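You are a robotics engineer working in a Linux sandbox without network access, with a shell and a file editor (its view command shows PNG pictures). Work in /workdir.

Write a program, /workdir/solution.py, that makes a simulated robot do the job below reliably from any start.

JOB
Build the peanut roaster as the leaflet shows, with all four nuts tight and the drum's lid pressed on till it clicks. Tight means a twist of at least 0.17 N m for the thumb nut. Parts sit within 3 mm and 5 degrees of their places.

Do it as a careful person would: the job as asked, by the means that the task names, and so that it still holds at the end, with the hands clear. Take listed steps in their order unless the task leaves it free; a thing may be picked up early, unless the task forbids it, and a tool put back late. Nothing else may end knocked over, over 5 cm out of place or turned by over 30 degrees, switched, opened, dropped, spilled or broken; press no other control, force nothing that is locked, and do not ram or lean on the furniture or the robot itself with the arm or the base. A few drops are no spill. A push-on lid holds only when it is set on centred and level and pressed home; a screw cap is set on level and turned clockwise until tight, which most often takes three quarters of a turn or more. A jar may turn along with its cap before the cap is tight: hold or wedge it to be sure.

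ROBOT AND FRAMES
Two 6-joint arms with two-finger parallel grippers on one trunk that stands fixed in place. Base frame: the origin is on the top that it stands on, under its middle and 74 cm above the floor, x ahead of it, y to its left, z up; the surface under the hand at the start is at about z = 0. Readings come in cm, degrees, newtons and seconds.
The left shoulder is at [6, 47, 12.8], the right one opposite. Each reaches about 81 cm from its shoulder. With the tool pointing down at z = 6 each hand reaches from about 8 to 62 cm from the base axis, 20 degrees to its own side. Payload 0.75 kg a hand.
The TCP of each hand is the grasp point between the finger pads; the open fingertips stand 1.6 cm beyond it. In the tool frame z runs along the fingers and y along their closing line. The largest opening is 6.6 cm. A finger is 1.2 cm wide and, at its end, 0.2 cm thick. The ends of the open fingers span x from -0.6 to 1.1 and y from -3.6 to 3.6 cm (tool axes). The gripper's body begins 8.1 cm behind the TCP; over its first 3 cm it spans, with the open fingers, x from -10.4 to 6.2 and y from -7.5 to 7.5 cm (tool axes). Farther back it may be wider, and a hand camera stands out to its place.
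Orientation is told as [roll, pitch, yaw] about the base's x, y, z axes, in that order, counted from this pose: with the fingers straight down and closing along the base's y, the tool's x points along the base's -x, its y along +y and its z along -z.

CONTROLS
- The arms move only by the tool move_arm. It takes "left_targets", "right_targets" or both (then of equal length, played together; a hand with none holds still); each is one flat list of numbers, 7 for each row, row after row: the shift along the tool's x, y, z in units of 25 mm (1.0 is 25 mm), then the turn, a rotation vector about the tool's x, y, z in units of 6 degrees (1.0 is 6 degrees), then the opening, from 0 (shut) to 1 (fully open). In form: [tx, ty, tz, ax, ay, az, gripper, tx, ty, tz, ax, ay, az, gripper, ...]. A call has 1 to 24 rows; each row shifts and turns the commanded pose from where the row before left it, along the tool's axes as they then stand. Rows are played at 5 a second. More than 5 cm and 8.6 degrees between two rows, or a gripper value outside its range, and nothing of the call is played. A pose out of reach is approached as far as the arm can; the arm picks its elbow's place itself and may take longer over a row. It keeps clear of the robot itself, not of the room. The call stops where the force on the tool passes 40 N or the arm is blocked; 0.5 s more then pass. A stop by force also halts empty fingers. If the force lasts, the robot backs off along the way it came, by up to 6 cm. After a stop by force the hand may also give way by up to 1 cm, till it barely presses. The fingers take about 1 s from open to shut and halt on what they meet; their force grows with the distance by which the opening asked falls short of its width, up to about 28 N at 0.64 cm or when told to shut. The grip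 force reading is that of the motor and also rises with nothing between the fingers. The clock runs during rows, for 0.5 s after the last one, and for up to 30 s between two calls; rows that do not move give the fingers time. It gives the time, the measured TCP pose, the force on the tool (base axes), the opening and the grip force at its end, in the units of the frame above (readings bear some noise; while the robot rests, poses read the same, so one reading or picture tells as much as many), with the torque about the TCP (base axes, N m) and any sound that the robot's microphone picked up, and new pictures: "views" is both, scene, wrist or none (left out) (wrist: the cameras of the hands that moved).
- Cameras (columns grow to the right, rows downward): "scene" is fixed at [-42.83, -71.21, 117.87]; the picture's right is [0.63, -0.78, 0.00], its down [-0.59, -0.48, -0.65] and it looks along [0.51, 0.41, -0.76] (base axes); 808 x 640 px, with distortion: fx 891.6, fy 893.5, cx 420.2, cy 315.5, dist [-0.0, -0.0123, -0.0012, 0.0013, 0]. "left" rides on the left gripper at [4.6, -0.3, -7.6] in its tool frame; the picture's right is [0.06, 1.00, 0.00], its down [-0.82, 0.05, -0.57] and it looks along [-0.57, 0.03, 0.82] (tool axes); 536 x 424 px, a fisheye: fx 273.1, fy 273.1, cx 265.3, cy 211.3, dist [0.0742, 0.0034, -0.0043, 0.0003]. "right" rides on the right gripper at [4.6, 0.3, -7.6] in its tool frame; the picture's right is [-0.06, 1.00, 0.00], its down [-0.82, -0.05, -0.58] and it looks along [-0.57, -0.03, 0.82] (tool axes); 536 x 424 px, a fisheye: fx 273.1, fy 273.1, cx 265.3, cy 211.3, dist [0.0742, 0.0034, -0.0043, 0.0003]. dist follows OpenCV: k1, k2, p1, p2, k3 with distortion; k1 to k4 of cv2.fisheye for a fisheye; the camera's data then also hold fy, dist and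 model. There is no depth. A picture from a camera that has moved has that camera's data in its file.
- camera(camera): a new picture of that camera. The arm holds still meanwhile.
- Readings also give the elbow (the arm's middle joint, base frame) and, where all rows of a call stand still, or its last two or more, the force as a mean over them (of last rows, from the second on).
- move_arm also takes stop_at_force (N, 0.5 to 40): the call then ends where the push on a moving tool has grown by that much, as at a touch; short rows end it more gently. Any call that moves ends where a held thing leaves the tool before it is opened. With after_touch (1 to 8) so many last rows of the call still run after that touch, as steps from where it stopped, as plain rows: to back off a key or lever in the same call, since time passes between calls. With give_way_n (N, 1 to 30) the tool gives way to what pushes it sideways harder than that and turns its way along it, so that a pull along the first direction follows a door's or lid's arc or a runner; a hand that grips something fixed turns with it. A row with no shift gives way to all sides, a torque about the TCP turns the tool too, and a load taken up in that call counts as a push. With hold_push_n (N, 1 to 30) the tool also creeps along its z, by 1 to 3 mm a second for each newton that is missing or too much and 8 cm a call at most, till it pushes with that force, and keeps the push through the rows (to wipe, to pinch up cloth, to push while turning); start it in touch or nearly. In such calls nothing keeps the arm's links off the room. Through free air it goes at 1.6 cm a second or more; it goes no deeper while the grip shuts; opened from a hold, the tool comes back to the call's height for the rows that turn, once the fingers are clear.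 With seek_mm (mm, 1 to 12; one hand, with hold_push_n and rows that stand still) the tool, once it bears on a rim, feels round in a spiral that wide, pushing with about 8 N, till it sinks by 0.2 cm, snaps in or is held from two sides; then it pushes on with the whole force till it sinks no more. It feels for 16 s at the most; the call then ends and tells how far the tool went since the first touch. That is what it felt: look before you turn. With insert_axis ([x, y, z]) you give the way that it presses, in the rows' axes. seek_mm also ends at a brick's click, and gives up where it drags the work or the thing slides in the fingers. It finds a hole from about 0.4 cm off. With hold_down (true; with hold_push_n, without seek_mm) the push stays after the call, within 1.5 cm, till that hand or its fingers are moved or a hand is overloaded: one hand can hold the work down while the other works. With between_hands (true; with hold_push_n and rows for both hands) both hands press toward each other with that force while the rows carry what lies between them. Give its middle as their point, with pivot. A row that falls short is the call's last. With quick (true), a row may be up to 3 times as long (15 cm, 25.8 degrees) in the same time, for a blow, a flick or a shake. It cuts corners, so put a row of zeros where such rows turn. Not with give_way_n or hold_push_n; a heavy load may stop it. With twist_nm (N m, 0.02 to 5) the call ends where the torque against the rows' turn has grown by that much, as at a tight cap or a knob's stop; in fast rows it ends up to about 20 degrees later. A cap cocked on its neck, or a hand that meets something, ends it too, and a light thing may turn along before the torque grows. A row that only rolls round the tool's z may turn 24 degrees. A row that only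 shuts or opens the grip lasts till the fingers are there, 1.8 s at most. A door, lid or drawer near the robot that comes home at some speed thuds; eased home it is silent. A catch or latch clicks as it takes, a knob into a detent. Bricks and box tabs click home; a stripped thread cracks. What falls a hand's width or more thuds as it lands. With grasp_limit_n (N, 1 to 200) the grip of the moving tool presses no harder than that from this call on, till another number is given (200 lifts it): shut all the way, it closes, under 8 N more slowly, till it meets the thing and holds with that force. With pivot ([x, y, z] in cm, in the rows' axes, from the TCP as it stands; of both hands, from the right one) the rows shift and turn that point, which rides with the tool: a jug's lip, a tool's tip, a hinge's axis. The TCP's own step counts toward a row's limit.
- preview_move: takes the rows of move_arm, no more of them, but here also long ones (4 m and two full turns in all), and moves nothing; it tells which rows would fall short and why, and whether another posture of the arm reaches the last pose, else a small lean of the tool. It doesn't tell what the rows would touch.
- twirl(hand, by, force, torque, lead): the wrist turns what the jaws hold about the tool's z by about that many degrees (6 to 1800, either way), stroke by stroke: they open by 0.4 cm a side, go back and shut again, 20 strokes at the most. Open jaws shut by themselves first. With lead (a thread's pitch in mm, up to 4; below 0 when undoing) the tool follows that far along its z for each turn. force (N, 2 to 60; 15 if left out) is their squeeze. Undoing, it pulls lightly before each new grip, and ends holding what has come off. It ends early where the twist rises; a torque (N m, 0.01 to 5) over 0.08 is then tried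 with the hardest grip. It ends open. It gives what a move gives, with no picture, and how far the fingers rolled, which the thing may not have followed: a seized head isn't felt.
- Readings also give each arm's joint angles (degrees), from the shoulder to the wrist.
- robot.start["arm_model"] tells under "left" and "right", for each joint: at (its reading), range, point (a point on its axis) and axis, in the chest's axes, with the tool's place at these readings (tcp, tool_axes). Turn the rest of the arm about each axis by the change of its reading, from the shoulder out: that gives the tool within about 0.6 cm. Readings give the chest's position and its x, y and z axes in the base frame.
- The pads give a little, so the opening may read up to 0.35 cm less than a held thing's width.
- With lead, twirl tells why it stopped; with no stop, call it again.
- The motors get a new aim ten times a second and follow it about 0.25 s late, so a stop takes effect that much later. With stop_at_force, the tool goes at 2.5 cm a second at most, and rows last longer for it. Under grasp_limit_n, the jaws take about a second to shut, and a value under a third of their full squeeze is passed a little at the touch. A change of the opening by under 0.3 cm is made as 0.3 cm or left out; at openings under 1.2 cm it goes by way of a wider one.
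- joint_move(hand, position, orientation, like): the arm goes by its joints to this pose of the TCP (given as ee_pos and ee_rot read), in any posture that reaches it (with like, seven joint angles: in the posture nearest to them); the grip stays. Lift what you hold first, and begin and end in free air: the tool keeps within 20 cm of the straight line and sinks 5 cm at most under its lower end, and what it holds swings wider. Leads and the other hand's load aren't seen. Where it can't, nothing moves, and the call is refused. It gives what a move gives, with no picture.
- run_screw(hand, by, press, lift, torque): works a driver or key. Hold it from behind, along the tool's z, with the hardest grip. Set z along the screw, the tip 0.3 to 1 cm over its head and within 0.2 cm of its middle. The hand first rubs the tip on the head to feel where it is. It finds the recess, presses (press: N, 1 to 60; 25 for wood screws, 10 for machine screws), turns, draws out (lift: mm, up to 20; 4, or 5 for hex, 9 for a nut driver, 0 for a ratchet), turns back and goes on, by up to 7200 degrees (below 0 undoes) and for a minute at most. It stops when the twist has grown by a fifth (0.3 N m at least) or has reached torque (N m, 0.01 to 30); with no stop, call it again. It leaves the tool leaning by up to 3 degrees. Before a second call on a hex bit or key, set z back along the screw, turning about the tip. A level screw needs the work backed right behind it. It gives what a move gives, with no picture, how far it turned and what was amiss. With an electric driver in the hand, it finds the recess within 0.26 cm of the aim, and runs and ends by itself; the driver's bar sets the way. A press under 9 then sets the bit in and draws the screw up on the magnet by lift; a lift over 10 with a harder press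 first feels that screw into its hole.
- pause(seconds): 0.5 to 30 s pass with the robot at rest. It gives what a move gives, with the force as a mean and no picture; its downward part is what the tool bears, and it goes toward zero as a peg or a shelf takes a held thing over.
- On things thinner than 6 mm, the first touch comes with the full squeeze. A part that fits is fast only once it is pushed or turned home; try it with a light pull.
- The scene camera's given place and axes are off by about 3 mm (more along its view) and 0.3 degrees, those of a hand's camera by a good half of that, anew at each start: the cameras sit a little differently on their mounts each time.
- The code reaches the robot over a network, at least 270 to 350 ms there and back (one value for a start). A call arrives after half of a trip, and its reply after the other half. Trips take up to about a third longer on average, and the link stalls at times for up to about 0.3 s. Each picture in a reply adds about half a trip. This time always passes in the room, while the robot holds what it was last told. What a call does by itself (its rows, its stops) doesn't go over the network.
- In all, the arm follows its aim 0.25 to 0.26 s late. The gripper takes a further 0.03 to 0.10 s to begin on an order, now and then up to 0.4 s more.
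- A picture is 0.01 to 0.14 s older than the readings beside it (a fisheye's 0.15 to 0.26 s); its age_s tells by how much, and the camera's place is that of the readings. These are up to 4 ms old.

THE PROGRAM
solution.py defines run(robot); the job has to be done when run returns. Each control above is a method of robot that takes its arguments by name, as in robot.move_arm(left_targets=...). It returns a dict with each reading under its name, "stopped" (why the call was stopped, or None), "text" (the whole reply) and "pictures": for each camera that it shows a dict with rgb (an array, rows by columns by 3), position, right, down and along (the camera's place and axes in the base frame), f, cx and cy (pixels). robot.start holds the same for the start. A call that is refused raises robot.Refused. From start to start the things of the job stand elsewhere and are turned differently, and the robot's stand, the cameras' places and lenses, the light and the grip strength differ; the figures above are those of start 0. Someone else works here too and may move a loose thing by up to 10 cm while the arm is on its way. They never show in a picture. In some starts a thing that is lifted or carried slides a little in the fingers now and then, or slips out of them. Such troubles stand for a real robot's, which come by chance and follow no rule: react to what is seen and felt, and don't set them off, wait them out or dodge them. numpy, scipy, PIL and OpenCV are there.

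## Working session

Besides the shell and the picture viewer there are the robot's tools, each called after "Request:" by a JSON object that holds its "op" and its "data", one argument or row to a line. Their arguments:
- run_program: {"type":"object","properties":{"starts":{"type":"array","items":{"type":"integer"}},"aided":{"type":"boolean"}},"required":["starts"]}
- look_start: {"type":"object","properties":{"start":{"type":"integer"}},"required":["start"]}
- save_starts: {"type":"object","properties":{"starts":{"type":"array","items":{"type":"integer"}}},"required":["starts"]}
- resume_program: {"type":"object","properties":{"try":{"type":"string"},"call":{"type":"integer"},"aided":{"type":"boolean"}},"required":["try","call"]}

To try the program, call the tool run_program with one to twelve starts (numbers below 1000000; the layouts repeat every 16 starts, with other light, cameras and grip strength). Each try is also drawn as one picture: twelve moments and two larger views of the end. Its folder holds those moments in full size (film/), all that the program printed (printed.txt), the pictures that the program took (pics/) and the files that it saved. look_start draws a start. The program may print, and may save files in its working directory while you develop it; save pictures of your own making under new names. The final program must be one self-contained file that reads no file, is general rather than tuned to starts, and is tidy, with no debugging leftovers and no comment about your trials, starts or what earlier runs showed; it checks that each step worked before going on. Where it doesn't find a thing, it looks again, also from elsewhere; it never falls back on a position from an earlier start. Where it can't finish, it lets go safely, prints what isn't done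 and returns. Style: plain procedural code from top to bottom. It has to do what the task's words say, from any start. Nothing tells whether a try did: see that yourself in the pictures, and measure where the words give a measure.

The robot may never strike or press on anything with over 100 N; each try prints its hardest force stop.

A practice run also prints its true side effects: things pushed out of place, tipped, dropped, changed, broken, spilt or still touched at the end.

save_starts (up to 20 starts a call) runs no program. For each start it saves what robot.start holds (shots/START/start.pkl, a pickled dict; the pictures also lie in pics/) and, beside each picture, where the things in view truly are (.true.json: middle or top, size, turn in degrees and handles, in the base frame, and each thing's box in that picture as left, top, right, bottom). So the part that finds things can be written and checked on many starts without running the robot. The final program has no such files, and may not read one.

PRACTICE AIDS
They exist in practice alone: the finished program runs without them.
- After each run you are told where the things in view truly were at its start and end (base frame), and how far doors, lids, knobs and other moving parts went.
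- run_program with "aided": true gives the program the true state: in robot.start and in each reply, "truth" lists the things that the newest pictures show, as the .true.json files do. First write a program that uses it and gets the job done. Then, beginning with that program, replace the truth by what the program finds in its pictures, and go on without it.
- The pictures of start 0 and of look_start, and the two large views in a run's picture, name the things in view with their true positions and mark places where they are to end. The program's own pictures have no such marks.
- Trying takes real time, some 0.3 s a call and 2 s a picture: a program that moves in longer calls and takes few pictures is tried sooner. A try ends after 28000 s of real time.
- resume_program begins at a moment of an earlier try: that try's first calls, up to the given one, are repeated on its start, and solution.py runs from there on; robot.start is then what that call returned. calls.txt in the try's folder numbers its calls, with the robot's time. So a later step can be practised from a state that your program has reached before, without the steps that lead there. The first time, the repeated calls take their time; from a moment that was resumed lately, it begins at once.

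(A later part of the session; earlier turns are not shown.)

```bash
cd /workdir && ls && wc -l src/*.py && cat dev/mk.sh && cat dev/x7.py && cat dev/state.py && cat dev/cache.py && cat dev/logwrap.py && cat dev/t.sh
```

```text
__pycache__
cache
dev
pics
runs
shots
solution.py
src
start0
viz
   238 src/a_geom.py
   110 src/b_models.py
    88 src/c_kin.py
   172 src/d_see.py
   178 src/e_move.py
    87 src/f_survey.py
   273 src/g_find.py
   442 src/h_plan.py
   530 src/i_act.py
   182 src/j_fit.py
   357 src/k_build.py
  2657 total
#!/bin/sh
cd /workdir; dev/build.sh src/[a-y]_*.py dev/cache.py dev/state.py "$@" dev/logwrap.py


def run(robot):
    begin(robot)
    try:
        for kind, seat in seats_in_order()[len(mounted()) - 1:]:
            mount(kind, seat)
            checkpoint(("done", kind))
    except Trouble as trouble:
        print("Stopped:", trouble)
    clear_hands()


def tru(hand, p=None):
    p = p or ARMS[hand]["held"]["part"]
    ts = [t for t in ROBOT["reply"].get("truth") or [] if norm(np.array(t["centre"]) - apply(p["pose"], SHAPES[p["kind"]]["middle"])) < 1.2 and "base" not in t["name"]]
    return (ts[0]["foot_top_z"], ts[0]["tilt"], ts[0]["yaw"]) if ts else ""


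def state_key():
    import hashlib
    r = ROBOT["reply"]
    return "/workdir/cache/st_%s.pkl" % hashlib.md5(repr([r["time"], r["left_ee_pos"], r["right_ee_pos"]]).encode()).hexdigest()[:12]


def checkpoint(tag):
    import pickle
    call("pause", seconds=0.5)
    arms = {h: {k: v for k, v in ARMS[h].items() if k != "optics"} for h in HANDS}
    lens = {h: {k: v for k, v in ARMS[h]["optics"]["lens"].items() if k != "rgb"} for h in HANDS}
    WORLD["time"] = ROBOT["reply"]["time"]
    pickle.dump((WORLD, arms, TABLE_HUES, lens, tag), open(state_key(), "wb"))
    note("CHECKPOINT", tag)


def begin(robot):
    """-> tag of the checkpoint resumed from, or None"""
    import pickle
    if robot.start["time"] > 0.2:
        ROBOT.update(link=robot, reply=robot.start)
        import glob
        states = [pickle.load(open(f, "rb")) for f in glob.glob("/workdir/cache/st_*.pkl")]
        w, arms, hues, lens, tag = min(states, key=lambda s: sum(np.abs(s[1][h]["aim"] - read_joints(h)).sum() for h in HANDS) + abs(s[0].get("time", robot.start["time"] + 2) - robot.start["time"]))
        WORLD.update(w); TABLE_HUES.update(hues); ARMS.update(arms)
        for h in HANDS: ARMS[h]["optics"] = make_view(dict(lens[h], rgb=np.zeros((424, 536, 3), np.uint8)))
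        return tag
    connect(robot)
    cached_survey()


def dump():
    import pickle
    arms = {h: {k: v for k, v in ARMS[h].items() if k != "optics"} for h in HANDS}
    r = {k: v for k, v in ROBOT["reply"].items() if k != "pictures"}
    pickle.dump((WORLD, arms, TABLE_HUES, r), open("dump_%d.pkl" % len(DEVLOG["calls"]), "wb"))


TRUE_KINDS = {'roaster base':'base','ash pan':'pan','grate bar':'bar','long side panel':'long','short end panel':'short','red bridge':'bridge','brass bearing':'bearing','roasting drum':'drum','thumb nut':'nut'}


def truth_miss(part):
    import itertools
    r = next((c[2] for c in DEVLOG["calls"][::-1] if c[2].get("truth")), {})
    ts = [t for t in r.get("truth") or [] if TRUE_KINDS.get(t["name"]) == part["kind"]]
    if not ts: return ""
    t = min(ts, key=lambda t: norm(np.array(t["centre"]) - middle_of(part)))
    d = middle_of(part) - t["centre"]
    return "true %s tilt %s" % (np.round(d, 1), t["tilt"]) if norm(d) < 4 or part["kind"] != "nut" else ""


def cached_survey():
    import pickle, os, hashlib
    s = ROBOT["reply"]
    key = hashlib.md5(repr([list(s["pictures"][c]["position"]) for c in ("scene", "left", "right")] + [s["pictures"]["scene"]["f"]]).encode()).hexdigest()[:10]
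    f = "/workdir/cache/%s.pkl" % key
    if os.path.exists(f):
        w, arms, hues = pickle.load(open(f, "rb"))
        WORLD.update(w); TABLE_HUES.update(hues); WORLD["wall"] = w["edge"] + 2.5
        for h in HANDS: ARMS[h].update(arms[h])
        drive({hand: [PARK * SIGNS[hand]] for hand in HANDS})
    else:
        survey()
        data = (WORLD, {h: {k: ARMS[h][k] for k in ("mount", "errors")} for h in HANDS}, TABLE_HUES)
        pickle.dump(data, open("survey.pkl", "wb"))
        try: pickle.dump(data, open(f, "wb"))
        except Exception as e: print("no cache", e)
    WORLD["key"] = key
    print(key, " ".join("%s%.2f" % (t["kind"][:3], t.get("merit", 0)) for t in WORLD["things"]))


# ---- development log
import pickle, time, traceback
DEVLOG = {"calls": [], "notes": []}
class Logged:
    def __init__(self, robot):
        self.robot, self.start, self.Refused = robot, robot.start, robot.Refused
        DEVLOG["start"] = self.strip(robot.start)
    def strip(self, r):
        return dict(r, pictures={c: {k: v for k, v in p.items() if k != "rgb"} for c, p in (r.get("pictures") or {}).items()})
    def __getattr__(self, name):
        def f(**kw):
            try:
                r = getattr(self.robot, name)(**kw)
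            except self.Refused as e:
                DEVLOG["calls"].append((name, kw, {"refused": str(e)})); note("REFUSED", name, str(e)[:300]); raise
            DEVLOG["calls"].append((name, kw, self.strip(r)))
            if r.get("stopped"): note("STOPPED", name, r["stopped"])
            return r
        return f
def note(*words):
    np.set_printoptions(suppress=True, linewidth=250, precision=2)
    line = "[%d %.0fs] " % (len(DEVLOG["calls"]), ROBOT["reply"]["time"]) + " ".join(("%.2f" % w) if isinstance(w, float) else str(w) for w in words)
    DEVLOG["notes"].append(line)
    with open("notes.txt", "a") as f: f.write(line + "\n")
real_run = run
def run(robot):
    t0 = time.time()
    try:
        real_run(Logged(robot))
    except Exception:
        print(traceback.format_exc()[-1500:])
    finally:
        pickle.dump(DEVLOG, open("log.pkl", "wb")); print("real %.0f cpu %.0f" % (time.time() - t0, time.process_time()))
#!/bin/sh
# one line per event
for r in "$@"; do echo "== $r"; grep -E "PICK|TROUBLE|RESULT|STOPPED|REFUSED|FOUND|NUT H|LID|\] t[0-9]" /workdir/runs/$r/notes.txt | sed -E 's/ +/ /g; s/\[ /[/g; s/ \]/]/g' | awk '{k=$0; sub(/^\[[0-9]+ [0-9]+s\]/,"",k); if(!(k in seen)) print; seen[k]=1}' | cut -c1-${W:-110}; done
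```

```bash
cd /workdir && cat src/k_build.py
```

```text
# ---------------------------------------------------------------- the nuts

NUT_DOWN, PITCH = 6.98, 0.1
NUT_OPEN, NUT_LIGHT = 3.3, 2.0
TIGHT = 0.3
ROLL = np.array([0, 0, 0, 0, 0, 1.0])


def work_wrist(hand, steps):
    """Send the hand through pairs of a change of its joint aims and an opening; raises Trouble at a stop."""
    arm, rows = ARMS[hand], []
    for change, opening in steps:
        rows += [*np.round(pose_step(inv(tool_at(hand, arm["aim"])) @ tool_at(hand, arm["aim"] + change)) / ROW_UNITS, 7), opening / OPEN]
        arm.update(aim=arm["aim"] + change, opening=opening)
    if call("move_arm", views="none", **{hand + "_targets": [float(number) for number in rows]})["stopped"]:
        lose_aim(hand)
        raise Trouble("the %s hand was stopped at a nut" % hand)


def twist_now(hand):
    """The torque against a clockwise turn, in N m."""
    return ROBOT["reply"][hand + "_ft_torque"][2]


def turning_grasp(nut):
    """The hand and the tool pose that can best turn the nut, with the fingers closing across the bridge."""
    over = pose(nut["pose"][:3, 3] + 2.2 * UP) @ spin(z=heading(base()["pose"][:3, 0]))
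    choices = [(hand, over @ spin(z=yaw) @ pose(turn=DOWN) @ shift(x=-0.2)) for hand in HANDS for yaw in (90, -90)]

    def effort(choice):
        tools = np.array([choice[1] @ spin(z=side * 45) for side in (-1, 1)])
        return strain(choice[0], tools).sum()

    return min(choices, key=effort)


def new_grip(hand, back, place, opening):
    """The steps that open the fingers, bring the tool nearer to this place, turn it back and grip again."""
    miss = place - tool_now(hand)[:3, 3]
    miss[:2] *= norm(miss[:2]) > 0.15
    nudge = joints_to(hand, shift(*np.clip(0.5 * miss, -0.15, 0.15)) @ tool_now(hand)) - read_joints(hand)
    return [(0, NUT_OPEN), (nudge, NUT_OPEN)] + [(-back / 4 * ROLL, NUT_OPEN)] * 4 + [(0, opening)]


def screw_down(hand, nut):
    """Run the nut down by quarter turns with a light grip, then draw it tight in small steps with a firm one."""
    height, turned, stud = nut["seat"][2, 3], 45, nut["pose"][:3, 3] * [1, 1, 0]

    def place():
        return stud + (height + 2.0) * UP - 0.2 * tool_now(hand)[:3, 0]

    work_wrist(hand, [(22.5 * ROLL, NUT_OPEN)] * 2)
    while height > NUT_DOWN + 0.9 * PITCH and twist_now(hand) < 0.15:
        work_wrist(hand, new_grip(hand, 90, place(), NUT_LIGHT) + [(22.5 * ROLL, NUT_LIGHT)] * 4)
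        height -= PITCH / 4
    state(hand, nut, "s%.2f" % nut["seat"][2, 3])
    height = NUT_DOWN
    for _ in range(12):
        work_wrist(hand, new_grip(hand, turned + 40, place(), 0))
        turned, twist = -40, 0
        if width_now(hand) < 1.8:
            raise Trouble("the fingers missed the nut")
        while turned < (30 if twist < 0.15 else 44):
            step = 15 if twist < 0.1 else 7 if twist < 0.2 else 4
            work_wrist(hand, [(step * ROLL, 0)])
            turned, twist = turned + step, twist_now(hand)
            if twist > 0.1: state(hand, nut, "t%d,%d" % (_, turned))
            if twist > TIGHT:
                return
    raise Trouble("the nut is not yet tight")


def state(hand, nut, tag):
    r = ROBOT["reply"]
    note(tag, apply(inv(tool_now(hand)), nut["pose"][:3, 3])[:2], tool_now(hand)[2, 3] - 1.5, "lead", (ARMS[hand]["aim"] - read_joints(hand))[5], "Tz", r[hand + "_ft_torque"][2], "w", width_now(hand), r[hand + "_finger_force"],
         [(t["foot_top_z"][0], t["yaw"]) for t in r.get("truth") or [] if "nut" in t["name"] and norm(t["centre"] - nut["pose"][:3, 3]) < 3], [(t["centre"][:2], t["yaw"]) for t in r.get("truth") or [] if "base" in t["name"]], [l for l in r["text"].split("\n") if "heard" in l])


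def tighten(nut):
    """Screw a nut that sits on its stud tight, and see that it has gone down."""
    hand, tool = turning_grasp(nut)
    make_way(hand, [joints_to(hand, tool)])
    ARMS[hand]["opening"] = NUT_OPEN
    travel(hand, joints_to(hand, shift(z=4.5) @ tool))
    try:
        if not reach_for(hand, nut, {"frame": inv(nut["pose"]) @ tool}, 3 * UP):
            raise Trouble("the fingers did not get round the nut")
        screw_down(hand, nut)
    finally:
        set_fingers(hand, NUT_OPEN)
        rise(hand, 6)
        measure_nut(nut)
    if nut["seat"][2, 3] > NUT_DOWN + 0.25:
        raise Trouble("the nut has not gone down")


def measure_nut(nut):
    """Find how high the nut sits on its stud."""
    views, seat = [look(hand) for hand in HANDS], nut.pop("seat")
    register(views, [(SHAPES["nut"], nut["pose"])])
    starts = [base()["pose"] @ shift(*nut["meant"][:2, 3], height) for height in (NUT_DOWN, 7.3, 7.6)]
    fit = max((refit(views, nut, (0.08, 0.08, 0.3, 1, 1, 1), start) for start in starts), key=lambda fit: fit["score"])
    note("NUT HEIGHT", fit["pose"][2, 3], fit["score"])
    if fit["score"] < 0.25:
        mark_lost(nut)
        raise Trouble("the nut is not on its stud")
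    nut.update(pose=fit["pose"], seat=inv(base()["pose"]) @ fit["pose"])


# ---------------------------------------------------------------- the lid

LID_SEAT = shift(z=5.15)


def has_snapped():
    return "snap" in ROBOT["heard"] or "click" in ROBOT["heard"]


def press_lid(hand, target):
    """Press the lid on, harder and harder, while keeping it over the axle; tells whether it snapped in."""
    drift = np.zeros(2)
    for depth in np.arange(0.5, 4.6, 0.4):
        pressed = move(hand, [joints_to(hand, tool_for(hand, target @ shift(*-drift, -depth)))], 0.4)
        note("  press", depth, offset(hand, target), ROBOT["reply"][hand + "_ft_force"], ROBOT["heard"], drum_truth())
        if has_snapped() or not pressed or norm(ROBOT["reply"][hand + "_ft_force"]) > 35:
            break
        drift = np.clip(drift + 0.8 * offset(hand, target)[:2], -1, 1)
    move(hand, [joints_to(hand, tool_for(hand, shift(z=-0.2) @ target))], 0.8)
    if has_snapped():
        roll_upright(hand, 30)
    return has_snapped()


def drum_truth():
    return [t["tilt"] for t in ROBOT["reply"].get("truth") or [] if "drum" in t["name"]]


def the_drum():
    return next(thing for thing in WORLD["things"] if thing["kind"] == "drum")


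def drum_upright():
    """The pose of the drum in its bearings, with the neck straight up."""
    along = unit(the_drum()["pose"][:3, 0])
    across = unit(np.cross(UP, along))
    return pose(the_drum()["pose"][:3, 3], np.c_[along, across, np.cross(along, across)])


def drum_roll(point):
    """How far the drum is rolled where its lid is at this point."""
    _, across, up = apply(inv(drum_upright()), point)
    return np.degrees(np.arctan2(-across, up))


def fit_drum(views, shape, lid=None):
    """Find how the drum is rolled in its bearings; gives the roll."""
    drum = the_drum()
    starts = [drum["pose"] @ spin(x=roll) for roll in sorted(range(-42, 43, 6), key=abs)]
    blockers = blockers_near(known_but(drum, lid), drum["pose"][:3, 3], 12)
    drum["pose"] = best_fit(views, shape, starts, (0.2, 0.2, 0.1, 6, 0.5, 0.5), blockers)["pose"]
    return drum_roll(apply(drum["pose"], 5 * UP))


def right_drum(drum):
    """Roll the bare drum upright in its bearings, by its neck."""
    roll = drum_roll(apply(drum["pose"], 5 * UP))
    for _ in range(4):
        note("DRUM", roll, drum_truth())
        plan = plan_for(drum, targets_for("drum", drum_upright()))
        if abs(roll) < 3 or plan["cost"] == np.inf:
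            break
        axle = drum_upright()
        if take(drum, plan):
            hand, start = plan["hand"], drum_roll(apply(drum["pose"], 5 * UP))
            rolls = np.linspace(0, drum_roll(apply(plan["target"], 5 * UP)) - start, 8)
            move(hand, list(joints_to(hand, np.array([shift(z=-0.15) @ axle @ spin(x=roll) @ inv(axle) @ tool_now(hand) for roll in rolls]))), 1.0)
            let_go(plan)
        check_seated(drum, drum["meant"])
        roll = drum_roll(apply(drum["pose"], 5 * UP))
    if abs(roll) > 10:
        raise Trouble("the drum does not stand upright")


def roll_upright(hand, swing):
    """Roll the drum upright by the lid's knob, so that its axle lies against one side of the bearings.

    With its lid the drum is top-heavy, and would else roll through the bearings' play.
    """
    lid, axle = ARMS[hand]["held"]["part"], drum_upright()
    carried_along()
    tool = spin(x=-drum_roll(lid["pose"][:3, 3])) @ inv(axle) @ tool_now(hand)

    def joints_at(rolls):
        return joints_to(hand, np.array([shift(z=-0.15) @ axle @ spin(x=roll) @ tool for roll in rolls]))

    side = min((-1, 1), key=lambda side: strain(hand, axle @ spin(x=-side * swing) @ tool))
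    move(hand, list(joints_at(side * np.r_[np.linspace(0, -swing, 6), np.linspace(-swing, -2, 6)])), 1.0)
    for roll in np.arange(-1, 10, 1.0):
        carried_along()
        note("  roll", side, side * drum_roll(lid["pose"][:3, 3]), drum_truth(), ROBOT["reply"][hand + "_ft_force"])
        if side * drum_roll(lid["pose"][:3, 3]) > 1.5:
            break
        move(hand, list(joints_at([side * roll])), 1.0)


def measure_lid(lid):
    """Find how the drum is rolled and see that the lid is on its neck; gives the roll."""
    views, drum = [look(hand) for hand in HANDS], the_drum()
    lid.pop("seat", None)
    register(views, [(SHAPES["lid"], lid["pose"])])
    fit_drum(views, joined([(SHAPES["drum"], np.eye(4)), (SHAPES["lid"], LID_SEAT)]), lid)
    drum["seat"] = inv(base()["pose"]) @ drum["pose"]
    fit = refit(views, lid, (0.3, 0.3, 0.3, 3, 3, 3), drum["pose"] @ LID_SEAT)
    miss = pose_step(inv(drum["pose"] @ LID_SEAT) @ fit["pose"])
    note("LID", fit["score"], miss, drum_roll(fit["pose"][:3, 3]), drum_roll(apply(drum["pose"], 5 * UP)), drum_truth())
    if fit["score"] < 0.3 or norm(miss[:3]) > 0.4:
        mark_lost(lid)
        raise Trouble("the lid is not on the drum")
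    lid.update(pose=fit["pose"], seat=inv(base()["pose"]) @ fit["pose"])
    return drum_roll(lid["pose"][:3, 3])


def settle_drum(lid):
    """See that the drum stays upright with its lid on, and else set it so."""
    for swing in (30, 36, 42, None):
        call("pause", seconds=3)
        if abs(measure_lid(lid)) < 4:
            return
        if swing:
            plan = plan_for(lid, [nearest_target("lid", drum_upright() @ LID_SEAT, lid["pose"])], False)
            if plan["cost"] < np.inf and take(lid, plan):
                roll_upright(plan["hand"], swing)
                let_go(plan)
    print("The drum does not stay upright.")


# ---------------------------------------------------------------- the job


def check_seated(part, seat):
    """Look at a part that has been let go, and raise Trouble unless it sits in its seat."""
    kind, views = part["kind"], [look(hand) for hand in HANDS]
    part.pop("seat", None)
    register(views, [(SHAPES[kind], part["pose"])])
    part["pose"] = target = nearest_target(kind, seat_now(kind, seat, views), part["pose"])
    if kind == "drum":
        target = target @ spin(x=-drum_roll(apply(target, 5 * UP))) @ spin(x=fit_drum(views, SHAPES["drum"]))
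    fit = refit(views, part, (0.3, 0.3, 0.3, 3, 3, 3))
    miss = pose_step(inv(target) @ fit["pose"])
    note("RESULT", kind, fit["score"], round(fit["length"]), miss)
    if fit["score"] < 0.3 or norm(miss[:3]) > (0.5 if kind in ("drum", "nut") else 0.25) or norm(miss[3:]) > (10 if kind == "nut" else 5):
        mark_lost(part)
        raise Trouble("the %s does not sit right" % kind)
    on_base = inv(base()["pose"]) @ fit["pose"]
    part.update(pose=fit["pose"], seat=on_base, meant=seat if kind == "drum" else nearest_target(kind, seat, on_base))


def is_home(hand, seat, watched):
    """Whether the cameras show the held part in its seat."""
    miss = offset(hand, observe(hand, seat, watched))
    return norm(miss[:2]) < 0.4 and miss[2] < min(0.45, ENTRY[ARMS[hand]["held"]["part"]["kind"]])


def insert(part, plan, seat):
    """Set a held part into its seat and let go."""
    hand, kind = plan["hand"], part["kind"]
    aimed, watched = approach(hand, plan, seat)
    ROBOT["heard"], home = "", False
    try:
        target = feel_in(hand, seat, aimed, watched)
        if target is not None:
            home = press_lid(hand, target) if kind == "lid" else push_home(hand, target) and is_home(hand, seat, watched)
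    finally:
        if not home and ARMS[hand]["held"]:
            ARMS[hand]["held"]["failures"] += 1
            rise(hand, max(ENTRY[kind] + 3 - offset(hand, aimed)[2], 2))
        elif not home:
            rise(hand, LIFT + 1)
    if not home:
        raise Trouble("the %s did not go in" % kind)
    let_go(plan)
    if kind != "lid":
        part["pose"] = target
        check_seated(part, seat)


def lies_in_seat(part, seat):
    """Whether a part that was lost has been found in its seat, and the lid has been heard to snap in."""
    kind = part["kind"]
    frame = the_drum()["pose"] @ LID_SEAT if kind == "lid" else base()["pose"] @ seat
    miss = pose_step(inv(nearest_target(kind, frame, part["pose"])) @ part["pose"])
    miss[2] *= kind != "nut" or not -0.9 < miss[2] < 0
    return norm(miss[:3]) < 0.4 and norm(miss[3:]) < 10 and (has_snapped() if kind == "lid" else part.get("doubts", 0) < 2)


def next_leg(kind, seat):
    """Take a part of this kind one leg of its way to the seat; gives the part once it sits there."""
    targets = targets_for(kind, base()["pose"] @ seat)
    part = next((arm["held"]["part"] for arm in ARMS.values() if arm["held"]), None)
    if part is None:
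        find_lost(kind)
        for part in loose_parts(kind):
            if lies_in_seat(part, seat):
                if kind != "lid":
                    part["doubts"] = part.get("doubts", 0) + 1
                    check_seated(part, seat)
                return part
        part, plan = easiest(kind, targets)
        if part is None:
            note("DRAG", kind)
            return drag(loose_parts(kind)[0])
        note("PICK", kind, plan["hand"], part["pose"][:3, 3], plan["cost"], "final" if plan.get("final") else "handover" if "meeting" in plan else "stopover", "w", plan["grasp"]["width"])
        pick(part, plan)
    plan = plan_for(part, targets)
    if plan["cost"] == np.inf or ARMS[holder_of(part)]["held"]["failures"] > 4:
        set_aside(holder_of(part))
    elif "meeting" in plan:
        hand_over(part, plan)
    elif plan["final"]:
        insert(part, plan, seat)
        return part
    else:
        put_down(part, plan)
    return None


def mount(kind, seat):
    """Bring a part of this kind to the seat and make it fast, trying again after each mishap."""
    part, finish = None, {"nut": tighten, "drum": right_drum, "lid": settle_drum}.get(kind, lambda part: None)
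    unseen = 0
    for _ in range(24):
        try:
            part = part if part and "seat" in part else next_leg(kind, seat)
            if part:
                return finish(part)
        except Trouble as trouble:
            note("TROUBLE", trouble)
            dump()
            unseen += "to be seen" in str(trouble)
            if unseen > 1:
                raise
    raise Trouble("no %s could be fitted" % kind)


def clear_hands():
    """Put down what is still held and take both arms out of the way."""
    for hand in HANDS:
        for _ in range(3):
            try:
                if ARMS[hand]["held"]:
                    set_aside(hand)
                travel(hand, PARK * SIGNS[hand])
                break
            except Trouble as trouble:
                print("While clearing the %s hand: %s." % (hand, trouble))
```

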